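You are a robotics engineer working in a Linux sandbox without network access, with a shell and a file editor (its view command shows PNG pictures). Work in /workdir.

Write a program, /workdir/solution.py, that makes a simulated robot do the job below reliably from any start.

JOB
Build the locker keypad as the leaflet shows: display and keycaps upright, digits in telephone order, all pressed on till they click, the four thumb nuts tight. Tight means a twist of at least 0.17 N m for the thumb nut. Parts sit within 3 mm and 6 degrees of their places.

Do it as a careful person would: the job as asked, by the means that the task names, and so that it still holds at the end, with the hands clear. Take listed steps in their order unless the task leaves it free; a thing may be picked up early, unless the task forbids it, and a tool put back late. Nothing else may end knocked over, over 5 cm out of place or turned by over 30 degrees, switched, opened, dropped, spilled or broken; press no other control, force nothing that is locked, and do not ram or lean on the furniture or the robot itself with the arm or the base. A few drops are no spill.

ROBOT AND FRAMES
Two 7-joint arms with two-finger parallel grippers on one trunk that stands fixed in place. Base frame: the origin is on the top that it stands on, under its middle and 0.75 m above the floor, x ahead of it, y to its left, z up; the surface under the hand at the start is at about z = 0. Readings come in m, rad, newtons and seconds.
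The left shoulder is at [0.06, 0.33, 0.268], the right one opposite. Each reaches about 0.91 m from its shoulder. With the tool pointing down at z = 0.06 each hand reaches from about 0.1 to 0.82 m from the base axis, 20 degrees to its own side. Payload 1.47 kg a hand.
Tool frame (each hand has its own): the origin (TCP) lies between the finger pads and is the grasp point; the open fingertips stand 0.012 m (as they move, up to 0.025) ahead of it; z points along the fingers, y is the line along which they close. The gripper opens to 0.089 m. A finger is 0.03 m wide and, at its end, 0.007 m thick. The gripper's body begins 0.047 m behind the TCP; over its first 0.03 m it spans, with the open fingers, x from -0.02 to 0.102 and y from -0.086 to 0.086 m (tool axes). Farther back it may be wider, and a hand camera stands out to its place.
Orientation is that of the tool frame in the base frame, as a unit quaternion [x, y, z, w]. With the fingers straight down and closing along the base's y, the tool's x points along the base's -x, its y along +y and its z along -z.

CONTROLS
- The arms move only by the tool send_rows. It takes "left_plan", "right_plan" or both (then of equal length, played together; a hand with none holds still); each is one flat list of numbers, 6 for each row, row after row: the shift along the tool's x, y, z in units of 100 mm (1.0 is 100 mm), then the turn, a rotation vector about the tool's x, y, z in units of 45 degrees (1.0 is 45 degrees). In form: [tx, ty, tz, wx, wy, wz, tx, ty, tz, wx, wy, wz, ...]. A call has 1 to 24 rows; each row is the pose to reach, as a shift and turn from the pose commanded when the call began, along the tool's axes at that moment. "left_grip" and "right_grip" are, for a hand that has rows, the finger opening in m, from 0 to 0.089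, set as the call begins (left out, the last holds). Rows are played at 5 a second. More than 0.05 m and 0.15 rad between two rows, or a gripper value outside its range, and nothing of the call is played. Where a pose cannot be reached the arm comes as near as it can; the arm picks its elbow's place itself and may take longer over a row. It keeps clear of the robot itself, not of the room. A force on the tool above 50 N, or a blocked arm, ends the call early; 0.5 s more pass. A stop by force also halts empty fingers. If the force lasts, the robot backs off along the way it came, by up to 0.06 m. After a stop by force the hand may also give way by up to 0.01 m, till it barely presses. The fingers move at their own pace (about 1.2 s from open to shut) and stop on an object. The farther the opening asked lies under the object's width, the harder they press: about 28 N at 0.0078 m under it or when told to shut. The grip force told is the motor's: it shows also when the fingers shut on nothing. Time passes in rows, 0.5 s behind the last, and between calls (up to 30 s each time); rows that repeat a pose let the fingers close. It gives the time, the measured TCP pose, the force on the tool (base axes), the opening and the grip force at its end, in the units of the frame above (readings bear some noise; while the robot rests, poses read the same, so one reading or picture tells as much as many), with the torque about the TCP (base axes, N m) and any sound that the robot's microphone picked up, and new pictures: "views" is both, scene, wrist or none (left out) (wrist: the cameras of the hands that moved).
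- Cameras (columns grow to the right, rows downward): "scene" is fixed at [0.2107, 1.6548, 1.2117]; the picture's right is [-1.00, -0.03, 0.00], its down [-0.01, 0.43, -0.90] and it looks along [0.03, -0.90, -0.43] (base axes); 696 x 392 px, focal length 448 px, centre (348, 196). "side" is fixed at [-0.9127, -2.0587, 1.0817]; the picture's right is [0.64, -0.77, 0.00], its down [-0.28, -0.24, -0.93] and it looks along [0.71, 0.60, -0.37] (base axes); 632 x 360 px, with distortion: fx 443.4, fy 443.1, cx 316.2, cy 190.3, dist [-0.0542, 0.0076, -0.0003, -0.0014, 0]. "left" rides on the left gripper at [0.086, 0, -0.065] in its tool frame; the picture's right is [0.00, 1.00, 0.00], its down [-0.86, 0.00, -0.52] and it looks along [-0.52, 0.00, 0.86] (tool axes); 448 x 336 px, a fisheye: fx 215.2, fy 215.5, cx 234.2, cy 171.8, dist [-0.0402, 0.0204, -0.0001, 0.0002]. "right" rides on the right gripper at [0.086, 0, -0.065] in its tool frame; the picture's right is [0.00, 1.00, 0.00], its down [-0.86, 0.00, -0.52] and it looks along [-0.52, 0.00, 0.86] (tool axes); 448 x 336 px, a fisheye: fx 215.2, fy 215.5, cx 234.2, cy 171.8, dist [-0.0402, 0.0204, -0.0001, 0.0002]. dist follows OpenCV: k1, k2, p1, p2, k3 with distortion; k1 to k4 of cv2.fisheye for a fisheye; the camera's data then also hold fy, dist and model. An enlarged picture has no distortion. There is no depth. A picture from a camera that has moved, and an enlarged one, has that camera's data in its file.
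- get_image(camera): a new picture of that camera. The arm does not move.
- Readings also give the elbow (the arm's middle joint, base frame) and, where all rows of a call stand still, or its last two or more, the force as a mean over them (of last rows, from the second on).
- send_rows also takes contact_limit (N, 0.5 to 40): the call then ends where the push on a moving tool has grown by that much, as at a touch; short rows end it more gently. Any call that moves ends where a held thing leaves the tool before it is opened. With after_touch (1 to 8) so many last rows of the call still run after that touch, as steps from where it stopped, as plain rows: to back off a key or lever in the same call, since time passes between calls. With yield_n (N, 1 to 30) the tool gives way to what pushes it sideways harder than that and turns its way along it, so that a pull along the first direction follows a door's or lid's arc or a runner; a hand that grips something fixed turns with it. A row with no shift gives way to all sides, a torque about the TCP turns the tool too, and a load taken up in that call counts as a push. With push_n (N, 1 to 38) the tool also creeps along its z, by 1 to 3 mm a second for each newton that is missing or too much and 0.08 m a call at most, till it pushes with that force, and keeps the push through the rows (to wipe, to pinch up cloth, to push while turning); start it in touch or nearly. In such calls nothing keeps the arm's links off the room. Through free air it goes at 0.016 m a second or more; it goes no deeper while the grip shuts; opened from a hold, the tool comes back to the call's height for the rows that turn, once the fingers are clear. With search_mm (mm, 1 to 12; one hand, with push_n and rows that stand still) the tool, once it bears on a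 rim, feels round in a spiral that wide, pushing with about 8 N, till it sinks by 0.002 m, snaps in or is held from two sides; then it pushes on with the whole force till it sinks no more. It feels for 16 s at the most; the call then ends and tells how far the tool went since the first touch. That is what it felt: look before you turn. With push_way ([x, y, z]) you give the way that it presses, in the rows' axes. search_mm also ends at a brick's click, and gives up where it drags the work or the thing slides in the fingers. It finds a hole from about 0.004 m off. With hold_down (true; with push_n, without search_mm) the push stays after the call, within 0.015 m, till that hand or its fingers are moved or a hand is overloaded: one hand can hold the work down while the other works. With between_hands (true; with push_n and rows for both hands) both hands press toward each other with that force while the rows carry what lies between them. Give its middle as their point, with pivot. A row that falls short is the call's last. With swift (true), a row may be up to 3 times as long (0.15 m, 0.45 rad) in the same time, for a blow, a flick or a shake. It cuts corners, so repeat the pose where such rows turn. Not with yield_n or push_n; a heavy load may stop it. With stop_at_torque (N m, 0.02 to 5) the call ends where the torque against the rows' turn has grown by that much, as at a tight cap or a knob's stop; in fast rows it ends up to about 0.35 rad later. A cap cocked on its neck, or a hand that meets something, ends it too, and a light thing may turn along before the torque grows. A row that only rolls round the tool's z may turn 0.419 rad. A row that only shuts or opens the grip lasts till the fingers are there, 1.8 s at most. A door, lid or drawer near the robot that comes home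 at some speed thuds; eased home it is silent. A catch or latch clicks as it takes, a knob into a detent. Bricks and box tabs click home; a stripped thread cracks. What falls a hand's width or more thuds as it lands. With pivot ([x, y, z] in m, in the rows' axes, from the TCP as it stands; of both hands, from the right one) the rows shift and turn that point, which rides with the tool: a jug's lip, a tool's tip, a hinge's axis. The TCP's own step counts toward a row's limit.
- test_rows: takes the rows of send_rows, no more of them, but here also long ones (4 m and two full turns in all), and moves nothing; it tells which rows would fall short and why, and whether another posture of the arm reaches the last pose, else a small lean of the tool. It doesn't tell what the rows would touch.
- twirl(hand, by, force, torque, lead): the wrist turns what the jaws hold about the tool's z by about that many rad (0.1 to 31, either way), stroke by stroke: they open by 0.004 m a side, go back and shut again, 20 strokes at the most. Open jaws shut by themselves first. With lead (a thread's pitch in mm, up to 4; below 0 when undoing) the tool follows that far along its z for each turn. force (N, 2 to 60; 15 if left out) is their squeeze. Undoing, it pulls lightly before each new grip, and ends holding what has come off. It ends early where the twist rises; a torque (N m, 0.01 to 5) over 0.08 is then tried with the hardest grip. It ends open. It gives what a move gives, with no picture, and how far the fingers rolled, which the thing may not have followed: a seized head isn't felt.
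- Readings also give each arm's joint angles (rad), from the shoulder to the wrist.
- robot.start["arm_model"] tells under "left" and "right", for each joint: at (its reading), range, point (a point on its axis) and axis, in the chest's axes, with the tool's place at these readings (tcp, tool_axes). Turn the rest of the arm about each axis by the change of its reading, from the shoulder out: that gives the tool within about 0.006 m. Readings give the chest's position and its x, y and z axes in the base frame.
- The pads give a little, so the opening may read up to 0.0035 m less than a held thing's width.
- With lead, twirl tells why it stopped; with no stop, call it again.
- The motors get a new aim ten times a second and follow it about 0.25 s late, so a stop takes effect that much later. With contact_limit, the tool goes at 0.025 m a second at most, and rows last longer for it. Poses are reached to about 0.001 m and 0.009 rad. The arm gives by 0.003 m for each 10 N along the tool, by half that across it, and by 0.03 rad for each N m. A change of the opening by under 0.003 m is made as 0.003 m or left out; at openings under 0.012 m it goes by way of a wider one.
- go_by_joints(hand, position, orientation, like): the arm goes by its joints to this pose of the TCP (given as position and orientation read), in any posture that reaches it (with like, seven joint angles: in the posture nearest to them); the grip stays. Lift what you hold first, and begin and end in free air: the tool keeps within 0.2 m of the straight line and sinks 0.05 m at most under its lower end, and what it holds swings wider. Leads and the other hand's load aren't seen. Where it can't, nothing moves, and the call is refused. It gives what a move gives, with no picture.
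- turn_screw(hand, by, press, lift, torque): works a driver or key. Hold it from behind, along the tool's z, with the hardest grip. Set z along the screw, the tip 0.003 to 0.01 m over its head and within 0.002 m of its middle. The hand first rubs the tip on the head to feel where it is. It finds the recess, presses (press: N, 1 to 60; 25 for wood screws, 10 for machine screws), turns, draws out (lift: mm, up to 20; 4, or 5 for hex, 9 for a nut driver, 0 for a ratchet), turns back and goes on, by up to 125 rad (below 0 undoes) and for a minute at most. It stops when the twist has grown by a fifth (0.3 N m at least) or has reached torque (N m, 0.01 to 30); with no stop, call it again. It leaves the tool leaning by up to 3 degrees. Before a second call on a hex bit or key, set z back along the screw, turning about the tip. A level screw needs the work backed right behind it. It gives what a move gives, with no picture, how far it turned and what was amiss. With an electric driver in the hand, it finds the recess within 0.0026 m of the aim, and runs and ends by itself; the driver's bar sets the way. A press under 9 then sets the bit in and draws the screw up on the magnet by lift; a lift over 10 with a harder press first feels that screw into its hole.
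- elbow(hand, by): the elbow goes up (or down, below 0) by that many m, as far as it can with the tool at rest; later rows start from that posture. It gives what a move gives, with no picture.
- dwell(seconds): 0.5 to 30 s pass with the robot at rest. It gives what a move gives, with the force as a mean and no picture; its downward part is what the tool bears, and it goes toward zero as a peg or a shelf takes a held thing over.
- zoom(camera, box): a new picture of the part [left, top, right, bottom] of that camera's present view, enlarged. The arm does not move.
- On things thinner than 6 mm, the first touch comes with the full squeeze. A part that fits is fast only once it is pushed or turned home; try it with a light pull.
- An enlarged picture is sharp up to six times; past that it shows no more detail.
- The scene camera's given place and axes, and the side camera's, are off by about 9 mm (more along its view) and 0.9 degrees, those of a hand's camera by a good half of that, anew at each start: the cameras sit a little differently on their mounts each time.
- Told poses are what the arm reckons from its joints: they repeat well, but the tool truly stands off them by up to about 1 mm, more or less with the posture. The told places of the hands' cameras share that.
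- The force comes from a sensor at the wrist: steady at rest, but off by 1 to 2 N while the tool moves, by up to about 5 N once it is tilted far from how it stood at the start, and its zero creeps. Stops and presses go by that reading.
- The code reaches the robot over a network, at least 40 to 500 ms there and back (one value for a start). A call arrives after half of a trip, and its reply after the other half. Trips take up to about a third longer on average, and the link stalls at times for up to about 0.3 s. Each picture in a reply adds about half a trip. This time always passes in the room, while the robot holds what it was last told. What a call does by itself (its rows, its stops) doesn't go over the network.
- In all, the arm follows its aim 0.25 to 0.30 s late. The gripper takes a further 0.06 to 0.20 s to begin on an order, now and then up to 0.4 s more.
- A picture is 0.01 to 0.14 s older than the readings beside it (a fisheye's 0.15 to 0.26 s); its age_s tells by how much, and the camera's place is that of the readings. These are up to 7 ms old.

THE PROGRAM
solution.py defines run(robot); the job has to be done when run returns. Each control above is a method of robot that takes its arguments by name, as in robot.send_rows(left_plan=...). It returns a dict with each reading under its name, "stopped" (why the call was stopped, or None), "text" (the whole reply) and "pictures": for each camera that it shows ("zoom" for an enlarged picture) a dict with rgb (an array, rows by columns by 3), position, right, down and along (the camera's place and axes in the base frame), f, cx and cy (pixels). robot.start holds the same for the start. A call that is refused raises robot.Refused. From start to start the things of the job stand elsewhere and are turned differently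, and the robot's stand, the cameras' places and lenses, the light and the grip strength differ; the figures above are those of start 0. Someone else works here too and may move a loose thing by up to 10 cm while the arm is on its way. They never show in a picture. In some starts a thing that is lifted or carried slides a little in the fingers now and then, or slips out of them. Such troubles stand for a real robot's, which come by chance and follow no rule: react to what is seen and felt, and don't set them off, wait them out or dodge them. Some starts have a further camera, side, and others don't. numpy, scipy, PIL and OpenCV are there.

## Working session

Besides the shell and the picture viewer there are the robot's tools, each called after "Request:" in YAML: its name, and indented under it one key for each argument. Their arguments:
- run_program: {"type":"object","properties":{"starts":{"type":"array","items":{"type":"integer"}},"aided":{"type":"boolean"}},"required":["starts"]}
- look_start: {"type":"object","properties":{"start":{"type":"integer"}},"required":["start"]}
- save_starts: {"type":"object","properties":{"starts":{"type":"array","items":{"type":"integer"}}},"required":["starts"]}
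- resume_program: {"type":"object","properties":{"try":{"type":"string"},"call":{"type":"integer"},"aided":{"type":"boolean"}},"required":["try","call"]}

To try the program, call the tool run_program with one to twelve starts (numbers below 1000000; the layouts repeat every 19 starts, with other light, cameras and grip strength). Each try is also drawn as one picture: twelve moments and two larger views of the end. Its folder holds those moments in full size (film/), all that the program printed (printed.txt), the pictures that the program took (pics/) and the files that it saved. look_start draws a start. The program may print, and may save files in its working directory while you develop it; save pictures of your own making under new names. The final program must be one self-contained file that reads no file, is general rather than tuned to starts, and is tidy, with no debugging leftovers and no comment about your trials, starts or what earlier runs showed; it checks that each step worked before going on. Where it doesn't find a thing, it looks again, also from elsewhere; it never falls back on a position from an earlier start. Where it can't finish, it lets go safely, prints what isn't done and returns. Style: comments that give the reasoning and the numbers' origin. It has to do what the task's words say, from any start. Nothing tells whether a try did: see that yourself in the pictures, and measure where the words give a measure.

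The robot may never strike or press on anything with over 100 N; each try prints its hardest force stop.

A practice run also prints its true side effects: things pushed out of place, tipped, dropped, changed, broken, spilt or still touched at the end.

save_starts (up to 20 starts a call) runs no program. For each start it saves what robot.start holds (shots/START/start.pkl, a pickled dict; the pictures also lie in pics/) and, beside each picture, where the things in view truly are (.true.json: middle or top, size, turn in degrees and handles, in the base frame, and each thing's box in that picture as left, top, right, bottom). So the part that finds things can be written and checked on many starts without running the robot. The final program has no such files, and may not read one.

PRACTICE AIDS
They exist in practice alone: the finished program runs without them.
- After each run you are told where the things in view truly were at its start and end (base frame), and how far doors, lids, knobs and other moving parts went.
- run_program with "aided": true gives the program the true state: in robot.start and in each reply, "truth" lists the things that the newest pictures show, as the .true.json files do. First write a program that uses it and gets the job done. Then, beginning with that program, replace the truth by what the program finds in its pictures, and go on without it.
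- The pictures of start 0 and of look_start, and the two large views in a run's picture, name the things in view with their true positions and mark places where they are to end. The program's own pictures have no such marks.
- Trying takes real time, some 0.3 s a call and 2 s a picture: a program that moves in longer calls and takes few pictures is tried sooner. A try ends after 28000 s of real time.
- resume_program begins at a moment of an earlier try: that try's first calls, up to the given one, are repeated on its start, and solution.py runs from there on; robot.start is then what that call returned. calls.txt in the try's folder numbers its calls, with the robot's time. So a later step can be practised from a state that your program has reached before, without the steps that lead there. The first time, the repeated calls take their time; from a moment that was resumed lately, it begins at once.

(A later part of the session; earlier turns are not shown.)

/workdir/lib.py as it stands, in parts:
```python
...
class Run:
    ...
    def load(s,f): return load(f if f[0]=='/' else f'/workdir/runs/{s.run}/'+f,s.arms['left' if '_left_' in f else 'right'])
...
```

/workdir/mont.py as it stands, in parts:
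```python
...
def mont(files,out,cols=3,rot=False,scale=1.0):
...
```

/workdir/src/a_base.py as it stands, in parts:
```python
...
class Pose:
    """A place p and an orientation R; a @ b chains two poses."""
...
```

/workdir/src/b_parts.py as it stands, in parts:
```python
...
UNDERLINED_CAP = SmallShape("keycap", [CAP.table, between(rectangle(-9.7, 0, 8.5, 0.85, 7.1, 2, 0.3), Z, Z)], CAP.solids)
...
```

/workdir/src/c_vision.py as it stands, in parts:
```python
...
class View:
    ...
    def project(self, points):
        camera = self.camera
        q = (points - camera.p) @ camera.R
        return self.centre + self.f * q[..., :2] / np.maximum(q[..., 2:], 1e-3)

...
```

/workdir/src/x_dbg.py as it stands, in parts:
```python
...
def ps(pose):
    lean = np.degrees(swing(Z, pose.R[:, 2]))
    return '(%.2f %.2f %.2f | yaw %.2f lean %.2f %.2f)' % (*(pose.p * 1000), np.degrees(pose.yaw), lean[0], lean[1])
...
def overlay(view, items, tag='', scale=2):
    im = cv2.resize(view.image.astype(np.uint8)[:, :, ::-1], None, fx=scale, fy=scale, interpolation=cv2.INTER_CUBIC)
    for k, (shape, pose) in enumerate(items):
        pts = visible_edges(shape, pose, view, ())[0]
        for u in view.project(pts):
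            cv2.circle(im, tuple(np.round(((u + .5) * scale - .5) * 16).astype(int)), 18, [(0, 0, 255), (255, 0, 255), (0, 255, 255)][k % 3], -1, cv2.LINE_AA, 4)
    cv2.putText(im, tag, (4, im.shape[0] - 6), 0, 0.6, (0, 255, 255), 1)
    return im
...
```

Request:
run_program:
  starts: [7,2]

```text
start 7: the program ran to its end; ended at 51 s after 33 calls; force stops 0; side effects: none; picture: runs/029_start7/film.png
truly, at the start (base frame, m): grey keypad housing middle [0.37, -0.02, 0.032], turned -90.0 degrees; green circuit board middle [0.36, -0.21, 0.025], turned -90.0 degrees; front plate middle [0.37, 0.215, 0.035], turned -90.0 degrees; display middle [0.404, 0.376, 0.021], turned 80.0 degrees; thumb nut middle [0.301, 0.403, 0.02], turned -160.0 degrees; thumb nut middle [0.322, 0.349, 0.02], turned 109.0 degrees; thumb nut middle [0.162, 0.221, 0.008], turned -110.0 degrees; thumb nut middle [0.175, 0.354, 0.008], turned -17.0 degrees; one keycap middle [0.489, -0.361, 0.02], turned -79.0 degrees; two keycap middle [0.179, -0.377, 0.008], turned 95.0 degrees; three keycap middle [0.422, -0.489, 0.008], turned 154.0 degrees; four keycap middle [0.207, -0.44, 0.02], turned -169.0 degrees; five keycap middle [0.414, -0.325, 0.02], turned -113.0 degrees; six keycap middle [0.307, -0.335, 0.02], turned 162.0 degrees; seven keycap middle [0.207, -0.32, 0.02], turned -127.0 degrees; eight keycap middle [0.566, -0.325, 0.02], turned -151.0 degrees
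truly, at the end (base frame, m): grey keypad housing middle [0.37, -0.02, 0.032], turned -90.0 degrees; green circuit board middle [0.36, -0.21, 0.025], turned -90.0 degrees; front plate middle [0.37, 0.215, 0.035], turned -90.0 degrees; display middle [0.404, 0.376, 0.021], turned 80.0 degrees; thumb nut middle [0.301, 0.403, 0.02], turned -160.0 degrees; thumb nut middle [0.322, 0.349, 0.02], turned 109.0 degrees; thumb nut middle [0.162, 0.221, 0.008], turned -110.0 degrees; thumb nut middle [0.175, 0.354, 0.008], turned -17.0 degrees; one keycap middle [0.489, -0.361, 0.02], turned -79.0 degrees; two keycap middle [0.179, -0.377, 0.008], turned 95.0 degrees; three keycap middle [0.422, -0.489, 0.008], turned 154.0 degrees; four keycap middle [0.207, -0.44, 0.02], turned -169.0 degrees; five keycap middle [0.414, -0.325, 0.02], turned -113.0 degrees; six keycap middle [0.307, -0.335, 0.02], turned 162.0 degrees; seven keycap middle [0.207, -0.32, 0.02], turned -127.0 degrees; eight keycap middle [0.566, -0.325, 0.02], turned -151.0 degrees
END 0 50.5

start 2: the program ran to its end; ended at 432 s after 212 calls; force stops 0; side effects: none; picture: runs/029_start2/film.png
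truly, at the start (base frame, m): grey keypad housing middle [0.37, 0.08, 0.032], turned -90.0 degrees; green circuit board middle [0.36, -0.11, 0.025], turned -90.0 degrees; front plate middle [0.37, 0.315, 0.035], turned -90.0 degrees; display middle [0.524, 0.542, 0.019], turned -141.0 degrees; thumb nut middle [0.19, 0.301, 0.01], turned 89.0 degrees; thumb nut middle [0.184, 0.361, 0.008], turned 61.0 degrees; thumb nut middle [0.308, 0.201, 0.02], turned -113.0 degrees; thumb nut middle [0.213, 0.452, 0.02], turned 76.0 degrees; one keycap middle [0.428, -0.294, 0.02], turned -41.0 degrees; two keycap middle [0.171, -0.187, 0.008], turned 175.0 degrees; three keycap middle [0.543, -0.238, 0.02], turned 63.0 degrees; four keycap middle [0.249, -0.388, 0.008], turned 94.0 degrees; five keycap middle [0.436, -0.361, 0.02], turned 168.0 degrees; six keycap middle [0.306, -0.378, 0.017], turned 19.0 degrees; seven keycap middle [0.168, 0.034, 0.008], turned -52.0 degrees; eight keycap middle [0.49, -0.303, 0.02], turned -77.0 degrees
truly, at the end (base frame, m): grey keypad housing middle [0.37, 0.081, 0.032], turned -90.0 degrees; green circuit board middle [0.362, 0.08, 0.037], turned -90.0 degrees; front plate middle [0.362, 0.08, 0.053], turned -90.0 degrees; display middle [0.456, 0.08, 0.035], turned -90.0 degrees; thumb nut middle [0.19, 0.301, 0.01], turned 89.0 degrees; thumb nut middle [0.184, 0.361, 0.008], turned 61.0 degrees; thumb nut middle [0.225, 0.015, 0.048], turned -147.0 degrees; thumb nut middle [0.213, 0.452, 0.02], turned 76.0 degrees; one keycap middle [0.37, -0.086, 0.02], turned -150.0 degrees; two keycap middle [0.171, -0.187, 0.008], turned 175.0 degrees; three keycap middle [0.543, -0.238, 0.02], turned 63.0 degrees; four keycap middle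 [0.249, -0.388, 0.008], turned 94.0 degrees; five keycap middle [0.436, -0.361, 0.02], turned 168.0 degrees; six keycap middle [0.358, 0.036, 0.051], turned -90.0 degrees; seven keycap middle [0.168, 0.034, 0.008], turned -52.0 degrees; eight keycap middle [0.49, -0.303, 0.02], turned -77.0 degrees
END 6 432.1
```

```bash
cd /workdir; cat runs/029_start7/log.txt; echo; cat runs/029_start2/log.txt
```

```text
[8 13 15]    elbow
TROUBLE the front plate was not found
[33 50 75] END 0 11.535888233

[8 12 15]    elbow
[47 77 131] survey (200.95 79.06 11.95 | yaw 0.17 lean 0.03 0.00) [('c', [361.0, -110.0]), ('f', [369.0, 316.0]), ('d', [525.0, 542.0]), ('k', [174.0, -185.0]), ('k', [251.0, -387.0]), ('k', [165.0, -135.0]), ('k', [306.0, -380.0]), ('k', [171.0, 33.0]), ('k', [168.0, -259.0]), ('k', [519.0, -182.0]), ('k', [439.0, -364.0]), ('k', [430.0, -294.0]), ('k', [548.0, -236.0]), ('k', [456.0, -216.0]), ('k', [494.0, -303.0]), ('t', [186.0, 362.0]), ('t', [208.0, 450.0]), ('t', [192.0, 303.0]), ('t', [311.0, 204.0]), ('h', [362.0, 81.0])]
[49 99 159] ===== circuit board right (360.65 -109.80 14.46 | yaw 0.12 lean 0.02 -0.03)
[51 101 163] big (360.45 -109.92 14.25 | yaw 0.05 lean 0.01 -0.03) 0.99
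[51 101 163] grip 1.3 (356.45 -109.92 40.94 | yaw -89.95 lean -179.99 -0.16) lean 0 hold (0.0 4.0 26.7 | p 0.0 r 0.0) 0.032
[53 104 169] last look (360.68 -109.88 14.08 | yaw 0.05 lean 0.01 -0.03) 0.97 0.98
[56 109 177] gripped 0.016 [ 0.11 -0.    0.04]
[58 111 184] hold (0.1 4.0 26.7 | p 0.0 r 0.0) -> (-0.0 4.4 26.8 | p 0.0 r 0.0) 0.92
[60 113 191] hold (-0.0 4.4 26.8 | p 0.0 r 0.0) -> (-0.3 4.4 26.7 | p 0.1 r 0.1) 0.93
[61 113 193] keypad (362.33 81.02 9.67 | yaw 0.03 lean 0.01 -0.12) 0.68
[64 118 203]    rel (0.14 -0.16 17.69 | yaw 0.10 lean 0.30 -0.02) [-0.2, 0.0, -1.8] 0
[65 122 210]    rel (-0.56 -0.72 2.38 | yaw 0.02 lean -0.02 0.14) [0.4, -0.9, -2.4] 0
[65 122 210]    rel (-0.56 -0.72 2.38 | yaw 0.02 lean -0.02 0.14) [0.4, -0.9, -2.4] 0
[65 122 210]    rel (-0.56 -0.72 2.38 | yaw 0.02 lean -0.02 0.14) [0.4, -0.9, -2.4] 0
[71 130 225] keypad (362.30 81.16 11.40 | yaw 0.08 lean 0.01 -0.11) 0.82
[71 130 225] seated (-0.57 0.65 14.27 | yaw 0.03 lean 0.01 0.03) 0.93
[71 130 225] CHECKPOINT 71 2
[72 134 232] ===== display left (524.96 542.17 16.00 | yaw 129.57 lean 0.00 0.00)
[76 139 241] examine display (523.73 541.82 18.56 | yaw 129.47 lean -15.71 -2.75) 0.72 2
[76 139 241]    read display 0.73 (523.73 541.82 18.56 | yaw -50.53 lean -15.71 -2.75)
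[76 139 243] grip 0.8 (522.56 548.50 42.31 | yaw -19.63 lean 161.59 28.26) lean 16 hold (0.0 0.0 24.7 | p 0.0 r 0.0) 0.056
[78 146 253] last look (523.77 541.78 18.45 | yaw -50.40 lean -16.05 -2.61) 0.65 0.52
[81 151 261] gripped 0.0403 [-0.18 -0.    0.09]
[83 153 266] hold (-0.2 0.0 24.8 | p 0.0 r 0.0) -> (-2.5 0.1 28.0 | p 2.1 r -0.0) 0.58
[85 159 281] hold (-2.5 0.1 28.0 | p 2.1 r -0.0) -> (-2.2 -0.1 28.9 | p -0.0 r 0.1) 0.69
[86 159 283] keypad (361.20 79.79 11.65 | yaw 0.14 lean 0.01 -0.10) 0.94
[89 163 291]    rel (-0.16 -0.48 12.54 | yaw 0.09 lean -0.14 -0.12) [0.2, 0.0, -0.4] 0
[90 167 299]    rel (0.81 -0.99 -0.86 | yaw 0.09 lean -0.14 -0.28) [1.4, -2.1, 0.8] 0
[90 167 299]    rel (0.81 -0.99 -0.86 | yaw 0.09 lean -0.14 -0.28) [1.4, -2.1, 0.8] 0
[91 169 304]    rel (1.02 -1.75 -4.86 | yaw 0.09 lean -0.06 -0.53) [-5.5, 1.6, 21.8] 1
[93 173 310] CHECKPOINT 93 3
[93 173 310] ===== front plate left (368.87 315.58 23.89 | yaw -0.09 lean -0.04 0.15)
[95 175 315] big (369.00 315.27 23.22 | yaw 0.05 lean -0.04 0.15) 0.98
[95 175 315] grip 1.1 (369.14 231.52 51.00 | yaw -179.95 lean 0.14 -179.85) lean 0 hold (-0.0 -83.8 27.8 | p 0.0 r 0.0) 0.018000000000000002
[97 180 324] last look (369.02 315.28 22.95 | yaw 0.06 lean -0.04 0.13) 0.95 0.93
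[100 185 333] gripped 0.0029 [ 0.17 -0.   -0.33]
[102 187 340] hold (0.2 -83.8 27.5 | p 0.0 r 0.0) -> (0.4 -83.5 29.3 | p -0.0 r -1.0) 0.9
[104 190 349] hold (0.4 -83.5 29.3 | p -0.0 r -1.0) -> (0.2 -83.4 29.2 | p 0.1 r -1.2) 0.98
[105 190 351] keypad (361.24 80.34 11.65 | yaw 0.17 lean 0.01 -0.10) 0.9
[107 194 361]    rel (0.63 -0.51 19.24 | yaw -0.23 lean 0.05 0.18) [0.2, -0.1, -3.6] 0
[108 199 374]    rel (0.28 -0.61 1.24 | yaw -0.12 lean 0.05 0.30) [0.5, -0.1, -3.6] 0
[108 199 374]    rel (0.28 -0.61 1.24 | yaw -0.12 lean 0.05 0.30) [0.5, -0.1, -3.6] 0
[108 199 374]    rel (0.28 -0.61 1.24 | yaw -0.12 lean 0.05 0.30) [0.5, -0.1, -3.6] 0
[114 206 389] keypad (361.43 80.06 12.18 | yaw 0.03 lean 0.01 -0.10) 0.96
[114 206 389] seated (0.24 -0.60 29.12 | yaw 0.02 lean -0.11 0.10) 0.97
[114 206 389] CHECKPOINT 114 4
[114 206 389] ===== thumb nut left (310.94 203.81 16.00 | yaw 10.44 lean 0.00 0.00)
[118 211 398] examine thumb nut (307.21 201.33 21.78 | yaw 2.55 lean 4.43 1.04) 0.79 2
[118 211 398] stud (-137, -66) [-42.52 277.48]
[118 211 400] grip 0.1 (307.57 199.73 42.34 | yaw -77.45 lean -171.26 -38.13) lean 5 hold (0.0 0.0 20.6 | p 0.0 r 0.0) 0.04
[120 215 407] last look (307.20 201.33 21.90 | yaw 2.35 lean 5.31 0.39) 0.89 0.9
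[123 220 416] gripped 0.0237 [ 0.03 -0.   -0.04]
[125 222 423] hold (0.0 0.0 20.6 | p 0.0 r 0.0) -> (0.5 -0.8 20.8 | p -0.2 r -0.2) 0.82
[127 225 434] hold (0.5 -0.8 20.8 | p -0.2 r -0.2) -> (-0.1 -0.5 20.7 | p 0.4 r -0.4) 0.78
[128 225 436] keypad (361.75 80.30 11.99 | yaw 0.11 lean 0.01 -0.10) 0.96
[130 229 445]    rel (0.03 0.11 15.28 | yaw -0.19 lean -0.11 -0.05) [0.3, 0.2, -0.2] 0
[131 231 450]    rel (0.14 -0.09 11.48 | yaw -0.19 lean -0.11 -0.05) [0.2, 0.5, 0.4] 0
[132 234 463]    rel (-0.61 1.37 5.27 | yaw -0.19 lean 0.14 -0.11) [0.3, -0.6, 0.8] 0
[132 234 463]    rel (-0.61 1.37 5.27 | yaw -0.19 lean 0.14 -0.11) [0.3, -0.6, 0.8] 0
stroke t 241.5 left [224.6  15.5  69. ] F [1.0, -1.8, 0.1] M [-0.01, 0.03, -0.03] open 0.0237 gf 18.6  
stroke t 251.8 left [224.7  15.3  68.9] F [0.6, -0.6, 0.0] M [0.0, -0.01, 0.02] open 0.024 gf 17.6  
stroke t 261.9 left [224.8  15.3  69.3] F [0.5, -0.9, 0.3] M [-0.01, 0.02, -0.03] open 0.0243 gf 17.6  
stroke t 273.0 left [224.4  15.3  69.1] F [0.8, -2.0, -0.3] M [-0.01, 0.0, 0.0] open 0.025 gf 18.0  
stroke t 283.5 left [224.5  15.6  68.9] F [0.7, -0.6, 0.1] M [-0.02, 0.01, -0.03] open 0.025 gf 16.2  
stroke t 293.6 left [224.6  15.5  69. ] F [1.1, -1.7, -2.5] M [0.0, 0.02, -0.01] open 0.025 gf 16.2  
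stroke t 303.3 left [224.6  15.5  69.2] F [0.3, 0.7, 0.1] M [0.03, 0.0, -0.16] open 0.0237 gf 16.1 STOP stopped in row 16 (left hand): the torque grew by the amount asked; the commanded pose is  
twirl t 318.7 left [224.7  15.1  69. ] F [-0.05, 0.04, 0.25] M [-0.01, -0.01, 0.0] open 0.0371 gf 0.1 STOP the twist at the wrist rose to the torque asked for {'fingers rolled': 0.175, 'strokes': 2}
[149 319 713]  -0.237]
left_elbow: [0.0721, 0.3009, 0.5639]
right_position: [0.342, -0.3814, 0.2809]
right_orientation: [0.707, 0.708, 0.001, -0.001]
right_wrist_force: [-0.7, -0.3, -0.6]
right_mean force: [-0.61, -0.31, -0.59]
right_moment: [0.03, -0.1, -0.01]
right_opening: 0.0397
right_grip_force: 0.1
right_joint angles: [0.311, -0.726, -0.368, 2.461, -0.244, 1.377, -1.494]
right_elbow: [-0.0838, -0.396, 0.5201]
chest position: [0.0001, 0.0, 0.2679]
chest axes: [[1.0, 0.0, 0.0], [0.0, 1.0, 0.0], [0.0, 0.0, 1.0]]
fingers rolled: 0.175
strokes: 2
stopped: the twist at the wrist rose to the torque asked for
[151 322 718] CHECKPOINT 151 5
[153 326 726]    elbow
[153 328 726] ===== keycap right (306.34 -380.20 16.00 | yaw -67.87 lean 0.00 0.00)
[157 332 735] examine keycap (306.01 -378.31 15.33 | yaw -68.45 lean 36.11 1.91) 0.74 2
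[157 332 735]    read 6 0.84 (306.01 -378.31 15.33 | yaw 111.55 lean 36.11 1.91)
[157 332 739] grip 3.3 (308.16 -385.81 38.13 | yaw 7.01 lean -154.84 -44.50) lean 19 hold (0.0 0.0 24.1 | p -10.0 r 0.0) 0.044
[159 340 750] last look (306.19 -377.69 15.41 | yaw 111.27 lean 33.49 -0.14) 0.87 0.95
[162 345 758] gripped 0.0307 [-0.37  0.   -0.92]
[164 347 764] hold (-0.4 0.0 23.2 | p -10.0 r 0.0) -> (1.9 1.5 22.8 | p -20.2 r 0.5) 0.65
[164 347 764] set down (414.36 -126.97 44.32 | yaw -150.00 lean 82.50 -142.89) lean 15 part (411.57 -130.33 21.85 | yaw 120.27 lean 3.05 -4.22) drop 0
[173 361 794] examine keycap (408.58 -131.52 20.07 | yaw -150.24 lean 7.52 -10.55) 0.74 2
[173 361 795]    read 6 0.76 (408.58 -131.52 20.07 | yaw 119.76 lean 7.52 -10.55)
[173 361 795] grip 0.4 (403.92 -134.21 43.57 | yaw -150.09 lean -83.32 144.85) lean 13 hold (0.0 0.0 24.1 | p 0.0 r 0.0) 0.044
[175 364 799] last look (408.68 -131.38 19.53 | yaw 119.85 lean 7.30 -10.00) 0.86 0.9
[178 369 805] gripped 0.0282 [0.38 0.   0.  ]
[180 371 810] hold (0.4 0.0 24.1 | p 0.0 r 0.0) -> (-1.2 0.2 24.9 | p 3.2 r 0.4) 0.9
[183 378 828] hold (-1.2 0.2 24.9 | p 3.2 r 0.4) -> (-1.6 -0.7 26.4 | p 13.0 r 0.2) 0.98
[184 378 830] keypad (362.30 79.51 11.82 | yaw -0.16 lean 0.01 -0.10) 0.97
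[186 382 839]    rel (0.14 -0.26 11.21 | yaw 0.12 lean -0.03 -0.00) [-0.6, -0.3, 0.1] 0
[187 385 847]    rel (0.83 0.23 -2.89 | yaw 0.12 lean -0.03 -0.00) [-1.0, -0.3, 2.3] 0
[187 385 847]    rel (0.83 0.23 -2.89 | yaw 0.12 lean -0.03 -0.00) [-1.0, -0.3, 2.3] 0
[188 388 854]    rel (0.96 0.97 -4.10 | yaw 0.21 lean 0.06 -0.08) [-4.1, -4.4, 16.8] 1
[190 391 861] CHECKPOINT 190 6
[190 391 861] ===== keycap right (430.33 -294.07 16.00 | yaw -131.29 lean 0.00 0.00)
[194 396 870] examine keycap (428.92 -294.61 18.63 | yaw 48.98 lean -1.13 0.23) 0.69 2
[194 396 870]    read 1 0.93 (428.92 -294.61 18.63 | yaw 48.98 lean -1.13 0.23)
[194 396 870] grip 0.2 (429.19 -294.29 42.73 | yaw 48.98 lean 135.06 -117.47) lean 1 hold (0.0 0.0 24.1 | p 0.0 r 0.0) 0.044
[196 399 874] last look (428.88 -294.63 18.92 | yaw 48.92 lean -0.44 -0.10) 0.91 1.0
[199 404 880] gripped 0.0282 [ 0.13 -0.    0.18]
[201 406 885] hold (0.1 0.0 24.3 | p 0.0 r 0.0) -> (-2.8 -0.9 27.0 | p 1.8 r -0.4) 0.94
[205 418 914] hold (-2.8 -0.9 27.0 | p 1.8 r -0.4) -> (-5.2 -1.2 29.9 | p 2.1 r -0.2) 0.9
[206 418 916] keypad (362.89 79.87 11.47 | yaw -0.14 lean 0.02 -0.10) 0.9
TROUBLE the keycap has slid in the fingers
[207 421 921] set down (369.93 -85.32 50.93 | yaw 0.00 lean -0.00 0.00) lean 0 part (371.46 -90.45 21.05 | yaw -60.02 lean -1.75 -1.19) drop 0
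[212 432 940] END 6 49.95510806
```

View /workdir/runs/029_start2/film.png

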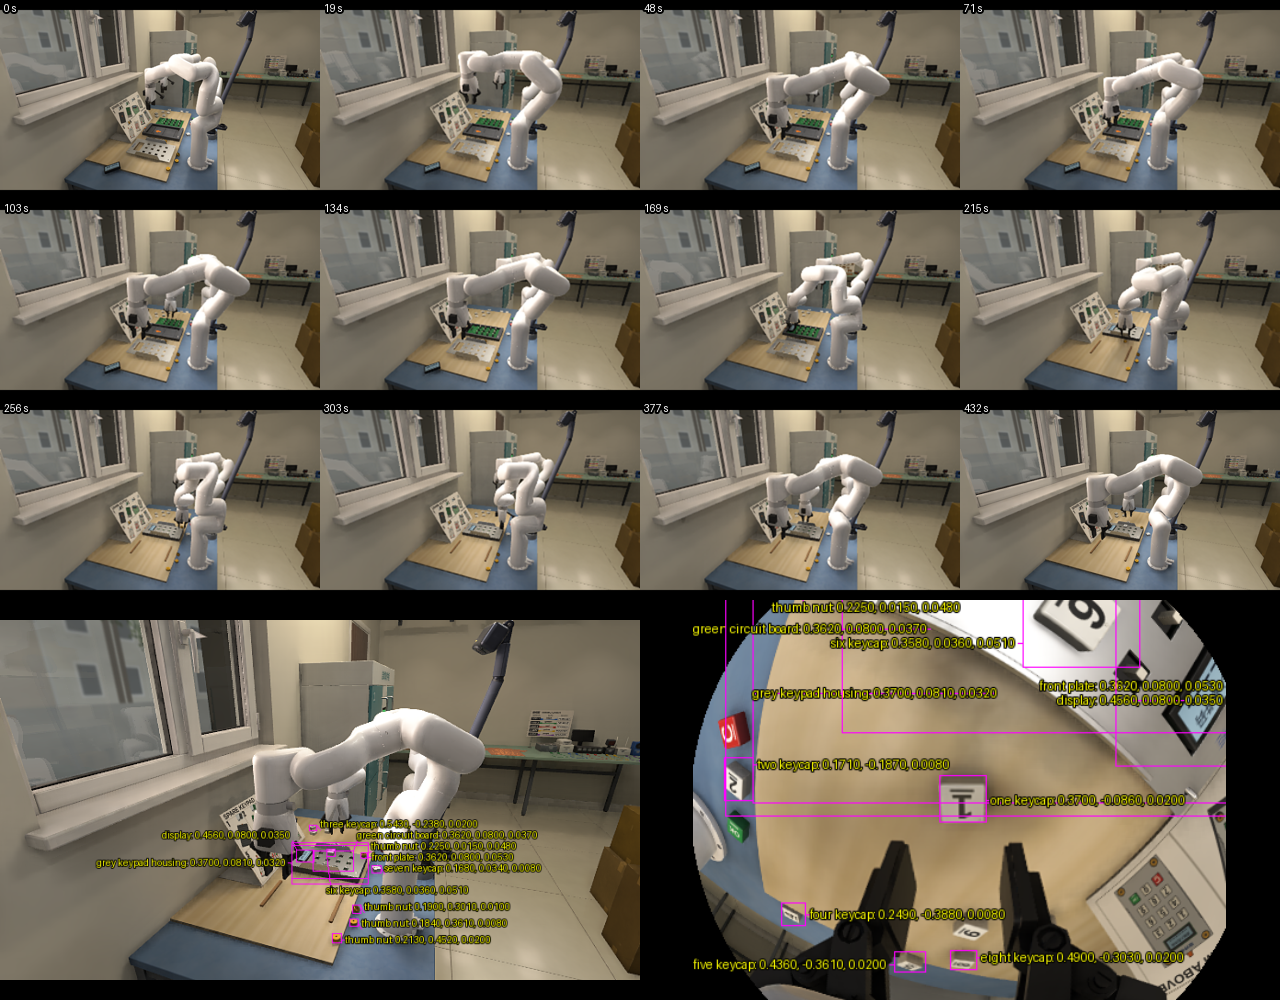

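```bash
cd /workdir && ls runs/029_start2/ | head -150 | tr '\n' ' '; cat mont.py; cat lib.py; python3 mont.py v/m.jpg 4 0 0.8 $(ls runs/029_start2/o*_hold.jpg)
```

```text
calls.txt ck114.pkl ck151.pkl ck190.pkl ck71.pkl ck93.pkl film film.png log.txt o001_last.jpg o002_hold.jpg o003_hold.jpg o004_keypad.jpg o005_keypad.jpg o006_keypad.jpg o007_seated.jpg o008_seated.jpg o009_examine.jpg o010_examine.jpg o011_last.jpg o012_hold.jpg o013_hold.jpg o014_keypad.jpg o015_last.jpg o016_hold.jpg o017_hold.jpg o018_keypad.jpg o019_keypad.jpg o020_keypad.jpg o021_seated.jpg o022_seated.jpg o023_examine.jpg o024_examine.jpg o025_last.jpg o026_hold.jpg o027_hold.jpg o028_keypad.jpg o029_examine.jpg o030_examine.jpg o031_last.jpg o032_hold.jpg o033_examine.jpg o034_examine.jpg o035_last.jpg o036_hold.jpg o037_hold.jpg o038_keypad.jpg o039_examine.jpg o040_examine.jpg o041_last.jpg o042_hold.jpg o043_hold.jpg o044_keypad.jpg p001.pkl p002.pkl p003.pkl p004.pkl p005.pkl p006.pkl p007.pkl p008.pkl p009.pkl p010.pkl p011.pkl p012.pkl p013.pkl p014.pkl p015.pkl p016.pkl p017.pkl p018.pkl p019.pkl p020.pkl p021.pkl p022.pkl p023.pkl p024.pkl p025.pkl p026.pkl p027.pkl p028.pkl p029.pkl p030.pkl p031.pkl p032.pkl p033.pkl p034.pkl p035.pkl p036.pkl p037.pkl p038.pkl p039.pkl p040.pkl p041.pkl p042.pkl p043.pkl p044.pkl pics printed.txt solution.py v001_right_last.pkl v002_right_hold.pkl v003_right_hold.pkl v004_right_keypad.pkl v005_right_keypad.pkl v006_right_keypad.pkl v007_right_seated.pkl v008_right_seated.pkl v009_left_examine.pkl v010_left_examine.pkl v011_left_last.pkl v012_left_hold.pkl v013_left_hold.pkl v014_left_keypad.pkl v015_left_last.pkl v016_left_hold.pkl v017_left_hold.pkl v018_left_keypad.pkl v019_left_keypad.pkl v020_left_keypad.pkl v021_left_seated.pkl v022_left_seated.pkl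 v023_left_examine.pkl v024_left_examine.pkl v025_left_last.pkl v026_left_hold.pkl v027_left_hold.pkl v028_left_keypad.pkl v029_right_examine.pkl v030_right_examine.pkl v031_right_last.pkl v032_right_hold.pkl v033_right_examine.pkl v034_right_examine.pkl v035_right_last.pkl v036_right_hold.pkl v037_right_hold.pkl v038_right_keypad.pkl v039_right_examine.pkl v040_right_examine.pkl v041_right_last.pkl v042_right_hold.pkl v043_right_hold.pkl v044_right_keypad.pkl import sys,cv2,numpy as np
def mont(files,out,cols=3,rot=False,scale=1.0):
    ims=[cv2.imread(f) if isinstance(f,str) else f for f in files]
    if rot: ims=[cv2.rotate(i,cv2.ROTATE_180) for i in ims]
    if scale!=1: ims=[cv2.resize(i,None,fx=scale,fy=scale,interpolation=cv2.INTER_AREA if scale<1 else cv2.INTER_CUBIC) for i in ims]
    h=max(i.shape[0] for i in ims);w=max(i.shape[1] for i in ims)
    rows=(len(ims)+cols-1)//cols
    M=np.zeros((rows*h,cols*w,3),np.uint8)
    for k,i in enumerate(ims):
        M[k//cols*h:k//cols*h+i.shape[0],k%cols*w:k%cols*w+i.shape[1]]=i
        if isinstance(files[k],str): cv2.putText(M,files[k].split('/')[-1][:-4],(k%cols*w+2,k//cols*h+12),0,0.4,(0,255,255),1)
    cv2.imwrite(out,M)
if __name__=='__main__':
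    mont(sys.argv[5:],sys.argv[1],int(sys.argv[2]),int(sys.argv[3]),float(sys.argv[4]))
import glob,json,sys,time,os,pickle
exec(''.join(open(f).read() for f in sorted(glob.glob('/workdir/src/[a-w]_*.py')))+open('/workdir/src/x_dbg.py').read())
from mont import mont
RUNS=[d.split('/')[-1] for d in sorted(glob.glob('/workdir/runs/028_*'))]
def meta(run): return json.load(open(f'/workdir/runs/{run}/meta.json'))
class Run:
    def __init__(s,run):
        s.run=run; s.arms={n:FakeArm() for n in('left','right')}
        f=f'/workdir/runs/{run}/cal.pkl'
        s.cal=pickle.load(open(f,'rb')) if os.path.exists(f) else None
        for n,a in s.arms.items(): a.mount=Pose(*s.cal[n]) if s.cal else Pose()
    def load(s,f): return load(f if f[0]=='/' else f'/workdir/runs/{s.run}/'+f,s.arms['left' if '_left_' in f else 'right'])
    def views(s,pat): return [s.load(f) for f in sorted(glob.glob(f'/workdir/runs/{s.run}/v*_{pat}.pkl'))]
```

View /workdir/v/m.jpg

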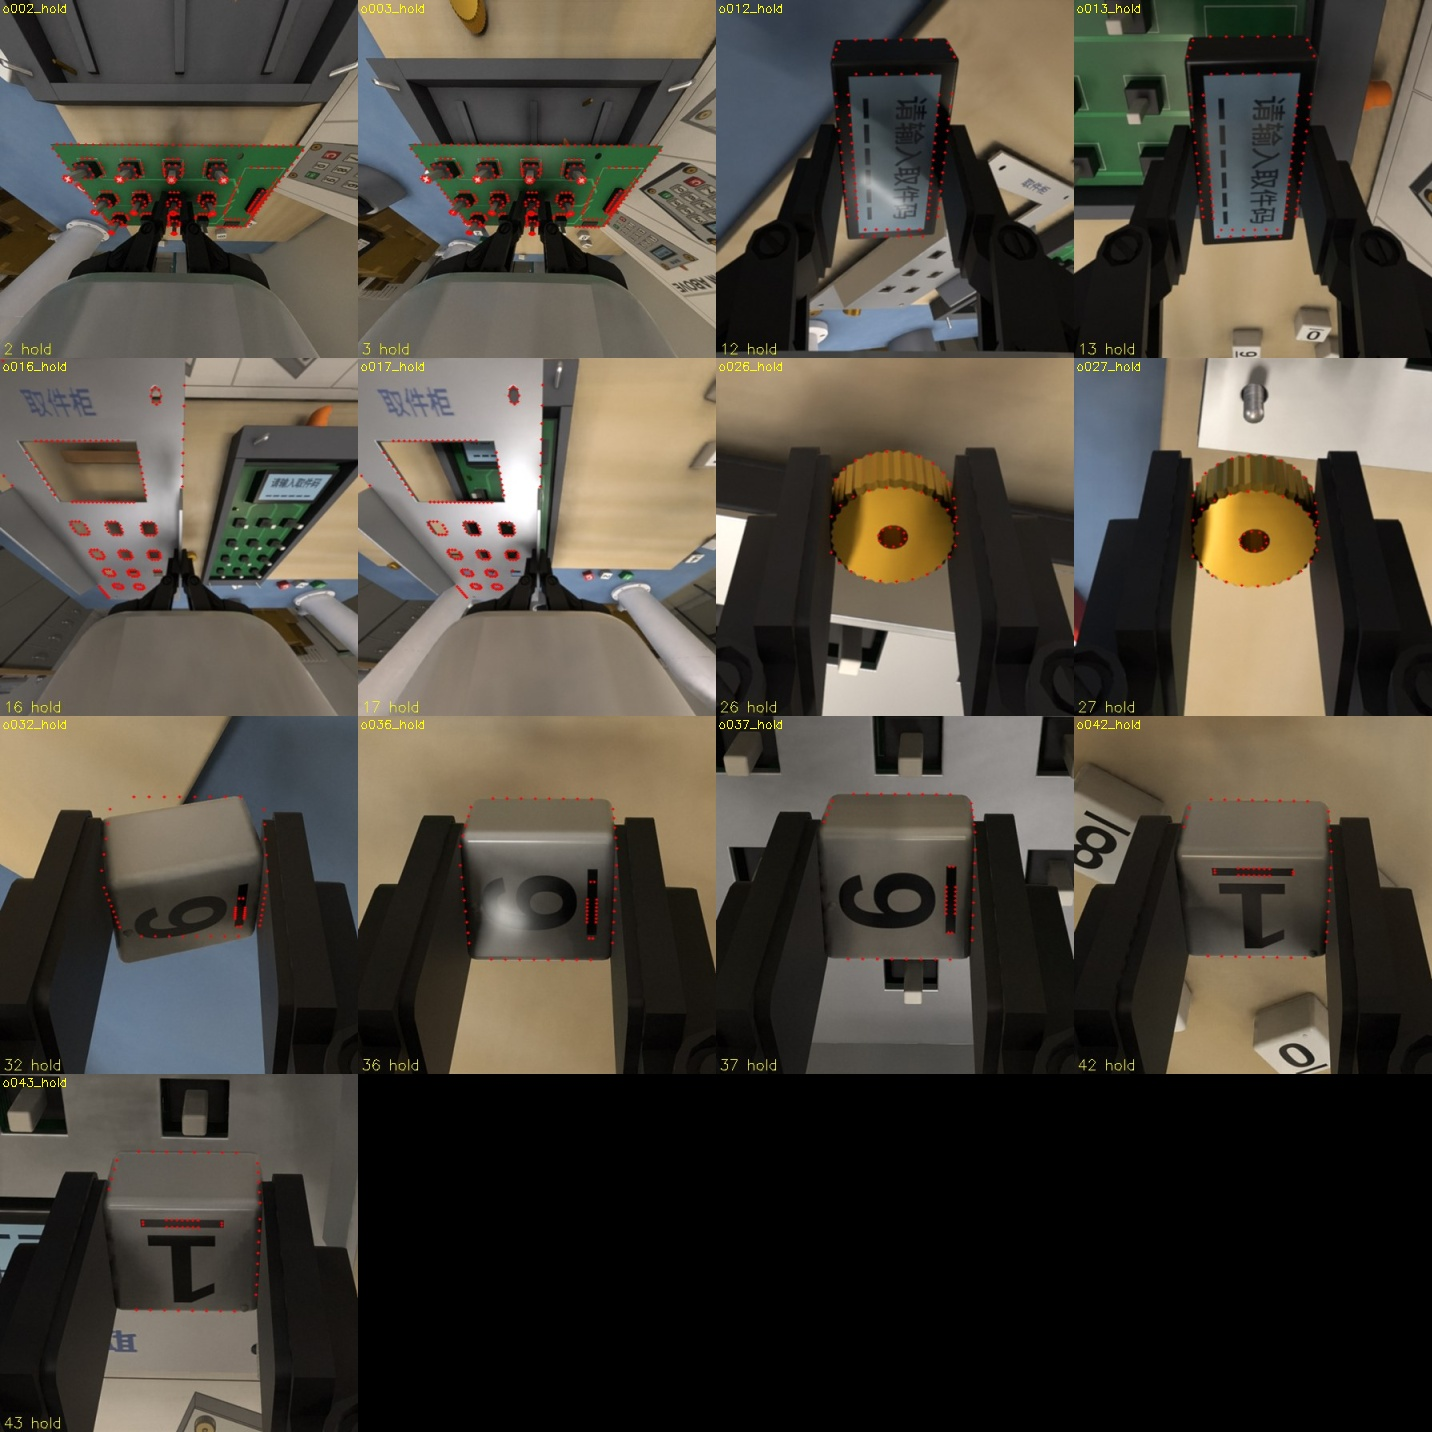

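```bash
cd /workdir && python3 - <<'E'
import json,glob
f=sorted(glob.glob('shots/*/pics/*.true.json'))[:1]
print(f)
d=json.load(open(f[0]))
for t in (d if isinstance(d,list) else d.get('things',d)): print(t)
E
cat > t12.py <<'E'
from lib import *
R='/workdir/runs/029_start2/'
ims=[]
for k in (39,40,41,42,43,36):
    v=load(glob.glob(R+'v%03d_*.pkl'%k)[0]); n,p,Rm=pickle.load(open(R+'p%03d.pkl'%k,'rb'))
    pose=Pose(p,Rm)
    c=v.project(p); 
    s=6 if k<42 else 2.5
    im=overlay(v,[(UNDERLINED_CAP,pose)],str(k),s)
    c=(c*s).astype(int); im=cv2.copyMakeBorder(im,300,300,300,300,0)
    ims.append(im[c[1]:c[1]+600,c[0]:c[0]+600])
    print(k,v.image.shape,v.f, ps(v.arm.mount))
mont(ims,'v/m.jpg',3)
E
python3 t12.py
```

```text
['shots/0/pics/000_left.true.json']
{'name': 'grey keypad housing', 'centre': [0.331, -0.008, 0.032], 'size': [0.17, 0.316, 0.04], 'yaw': 83.0, 'tilt': 0, 'foot_top_z': [0.012, 0.052], 'box': [142, -16, 286, 166]}
{'name': 'green circuit board', 'centre': [0.36, -0.21, 0.025], 'size': [0.136, 0.24, 0.026], 'yaw': -90.0, 'tilt': 0, 'foot_top_z': [0.012, 0.038], 'box': [59, 26, 163, 156]}
{'name': 'front plate', 'centre': [0.37, 0.215, 0.035], 'size': [0.17, 0.3, 0.03], 'yaw': -90.0, 'tilt': 0, 'foot_top_z': [0.02, 0.05], 'box': [272, 9, 401, 171]}
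{'name': 'display', 'centre': [0.541, 0.369, 0.021], 'size': [0.09, 0.04, 0.018], 'yaw': -131.0, 'tilt': 0, 'foot_top_z': [0.012, 0.03], 'box': [360, 159, 387, 195]}
{'name': 'thumb nut', 'centre': [0.183, 0.449, 0.008], 'size': [0.025, 0.024, 0.015], 'yaw': 80.0, 'tilt': 180, 'foot_top_z': [0.0, 0.015], 'box': [414, 25, 431, 46]}
{'name': 'thumb nut', 'centre': [0.258, 0.369, 0.02], 'size': [0.025, 0.024, 0.015], 'yaw': 10.0, 'tilt': 0, 'foot_top_z': [0.012, 0.027], 'box': [393, 49, 409, 68]}
{'name': 'thumb nut', 'centre': [0.344, 0.328, 0.02], 'size': [0.025, 0.024, 0.015], 'yaw': 161.0, 'tilt': 0, 'foot_top_z': [0.012, 0.027], 'box': [378, 88, 389, 102]}
{'name': 'thumb nut', 'centre': [0.333, 0.429, 0.02], 'size': [0.025, 0.024, 0.015], 'yaw': -45.0, 'tilt': 0, 'foot_top_z': [0.012, 0.027], 'box': [408, 90, 420, 105]}
{'name': 'one keycap', 'centre': [0.373, -0.412, 0.02], 'size': [0.028, 0.028, 0.017], 'yaw': -75.0, 'tilt': 0, 'foot_top_z': [0.012, 0.029], 'box': [39, 109, 54, 127]}
{'name': 'two keycap', 'centre': [0.229, -0.49, 0.014], 'size': [0.028, 0.028, 0.017], 'yaw': 40.0, 'tilt': 27, 'foot_top_z': [0.0, 0.028], 'box': [10, 54, 31, 81]}
{'name': 'three keycap', 'centre': [0.539, -0.465, 0.02], 'size': [0.028, 0.028, 0.017], 'yaw': -111.0, 'tilt': 0, 'foot_top_z': [0.012, 0.029], 'box': [49, 171, 59, 184]}
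{'name': 'four keycap', 'centre': [0.188, -0.181, 0.015], 'size': [0.028, 0.028, 0.017], 'yaw': -85.0, 'tilt': 33, 'foot_top_z': [0.0, 0.029], 'box': [102, -1, 126, 22]}
{'name': 'five keycap', 'centre': [0.534, -0.397, 0.02], 'size': [0.028, 0.028, 0.017], 'yaw': -163.0, 'tilt': 0, 'foot_top_z': [0.012, 0.029], 'box': [62, 169, 75, 183]}
{'name': 'six keycap', 'centre': [0.311, -0.443, 0.02], 'size': [0.028, 0.028, 0.017], 'yaw': -4.0, 'tilt': 0, 'foot_top_z': [0.012, 0.029], 'box': [26, 86, 42, 105]}
{'name': 'seven keycap', 'centre': [0.21, -0.435, 0.02], 'size': [0.028, 0.028, 0.017], 'yaw': 119.0, 'tilt': 0, 'foot_top_z': [0.012, 0.029], 'box': [18, 41, 40, 69]}
{'name': 'eight keycap', 'centre': [0.544, -0.311, 0.02], 'size': [0.028, 0.028, 0.017], 'yaw': 40.0, 'tilt': 0, 'foot_top_z': [0.012, 0.029], 'box': [86, 172, 100, 188]}
39 (448, 448, 3) 395.1 (6.67 -0.69 9.14 | yaw -0.54 lean -0.31 -0.32)
40 (448, 448, 3) 315.4 (6.67 -0.69 9.14 | yaw -0.54 lean -0.31 -0.32)
41 (448, 448, 3) 538.1 (6.67 -0.69 9.14 | yaw -0.54 lean -0.31 -0.32)
42 (448, 448, 3) 714.2 (6.67 -0.69 9.14 | yaw -0.54 lean -0.31 -0.32)
43 (448, 448, 3) 741.8 (6.67 -0.69 9.14 | yaw -0.54 lean -0.31 -0.32)
36 (448, 448, 3) 714.2 (6.67 -0.69 9.14 | yaw -0.54 lean -0.31 -0.32)
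```

View /workdir/v/m.jpg

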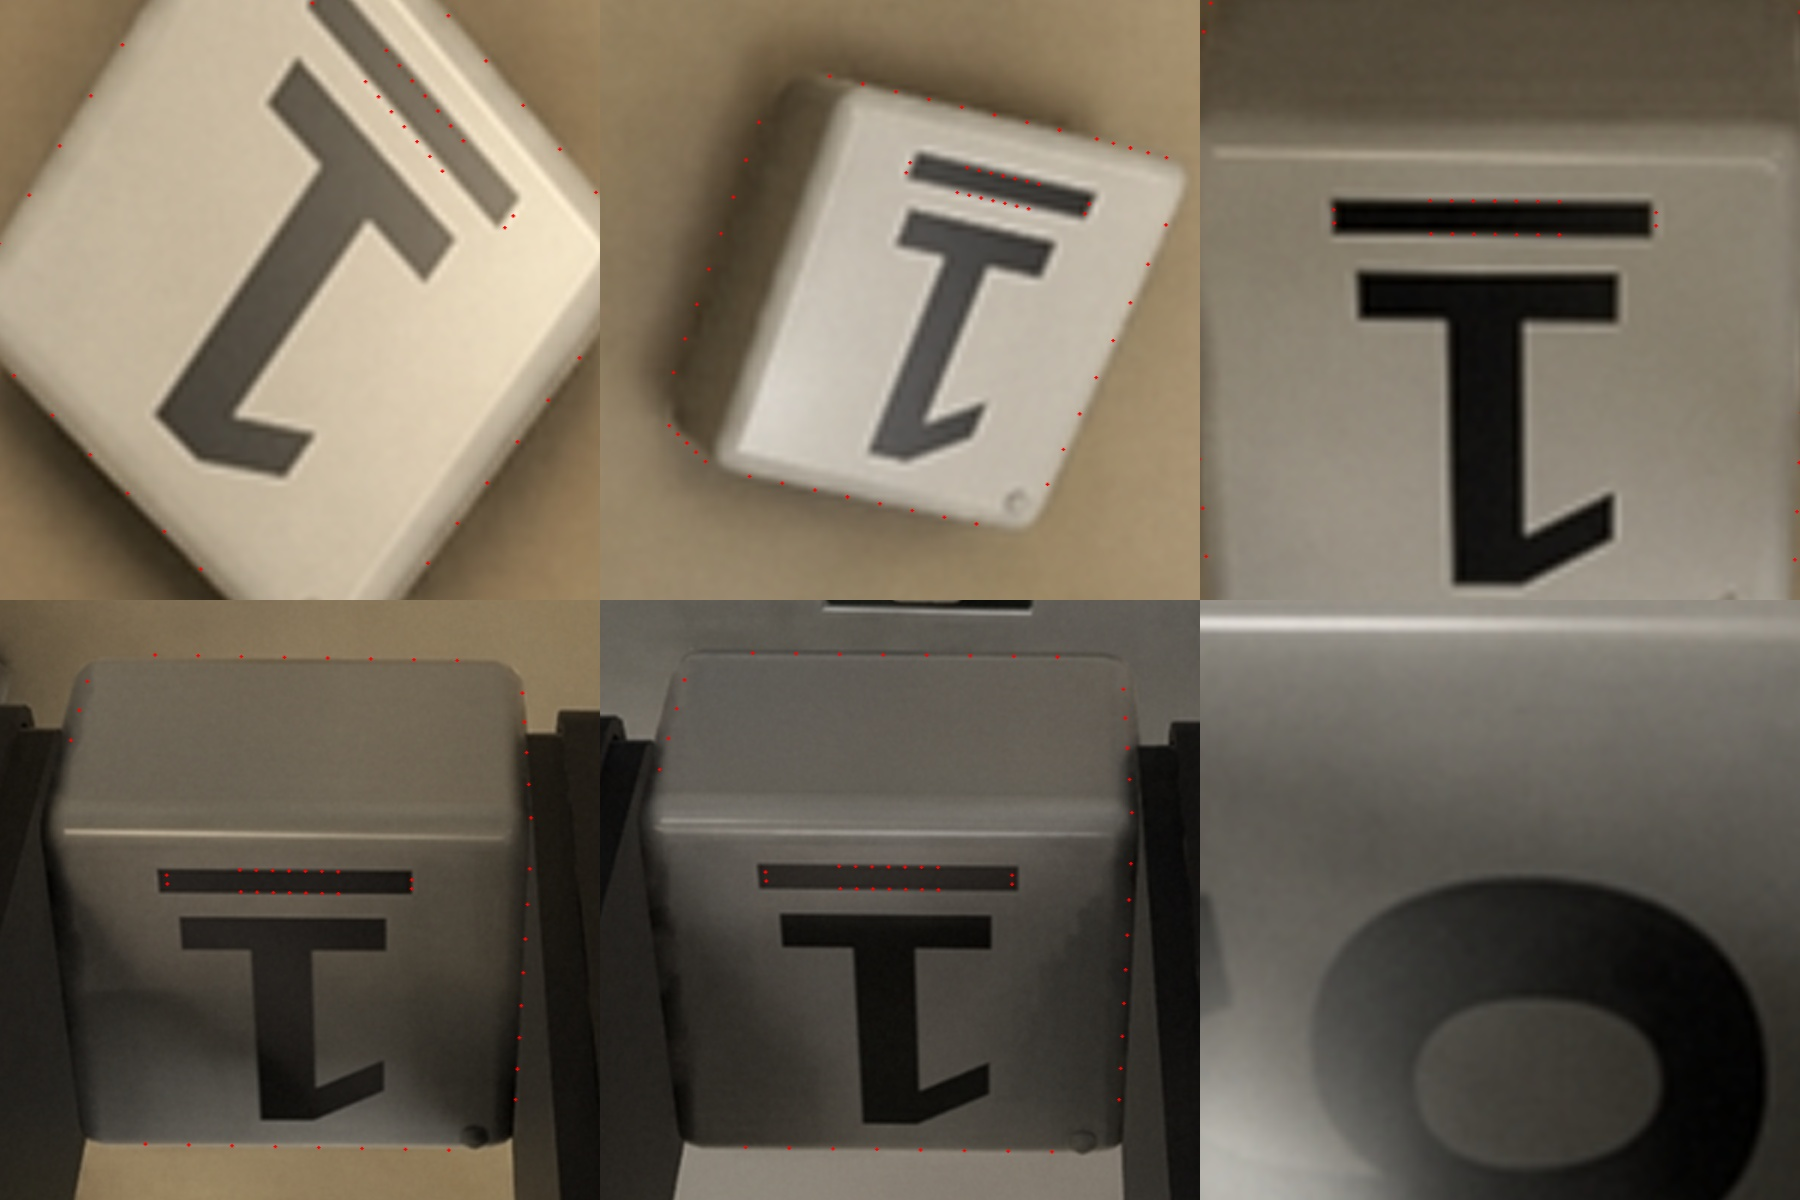

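```bash
cd /workdir && cat runs/029_start7/calls.txt | cut -c1-150; ls runs/029_start7/pics | tr '\n' ' '
```

```text
1 4.9 s send_rows
2 5.0 s zoom
3 5.3 s zoom
4 8.0 s send_rows
5 8.1 s zoom
6 8.4 s zoom
7 12.8 s send_rows
8 14.4 s elbow
9 16.1 s send_rows
10 16.3 s zoom
11 16.6 s zoom
12 19.6 s send_rows
13 19.8 s zoom
14 20.0 s zoom
15 20.3 s test_rows
16 22.8 s send_rows
17 24.8 s send_rows
18 24.9 s zoom
19 25.2 s zoom
20 28.2 s send_rows
21 28.4 s zoom
22 28.7 s zoom
23 33.5 s test_rows
24 36.9 s send_rows
25 37.0 s zoom
26 40.5 s send_rows
27 40.6 s zoom
28 43.9 s send_rows
29 44.0 s zoom
30 47.2 s send_rows
31 47.4 s zoom
32 50.5 s send_rows
33 50.6 s zoom
000_left.json 000_left.png 000_right.json 000_right.png 000_scene.json 000_scene.png 000_side.json 000_side.png 002_zoom.json 002_zoom.png 004_zoom.json 004_zoom.png 006_zoom.json 006_zoom.png 007_zoom.json 007_zoom.png 012_zoom.json 012_zoom.png 013_zoom.json 013_zoom.png 016_zoom.json 016_zoom.png 017_zoom.json 017_zoom.png 022_zoom.json 022_zoom.png 023_zoom.json 023_zoom.png 025_zoom.json 025_zoom.png 026_zoom.json 026_zoom.png 030_zoom.json 030_zoom.png 033_zoom.json 033_zoom.png 035_zoom.json 035_zoom.png 038_zoom.json 038_zoom.png 040_zoom.json 040_zoom.png 
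```

```bash
cd /workdir && cat runs/029_start7/pics/012_zoom.json; python3 mont.py v/m.jpg 4 0 0.8 runs/029_start7/pics/0{02,04,06,07,12,13,16,17,22,23,25,26}_zoom.png
```

```text
{"position": [0.3693, 0.4148, 0.4598], "right": [-1.0, -0.0034, -0.0006], "down": [-0.0035, 0.9456, 0.3254], "along": [-0.0006, 0.3254, -0.9456], "f": 477.7, "cx": 38.7, "cy": 442.2, "age_s": 0.177}
```

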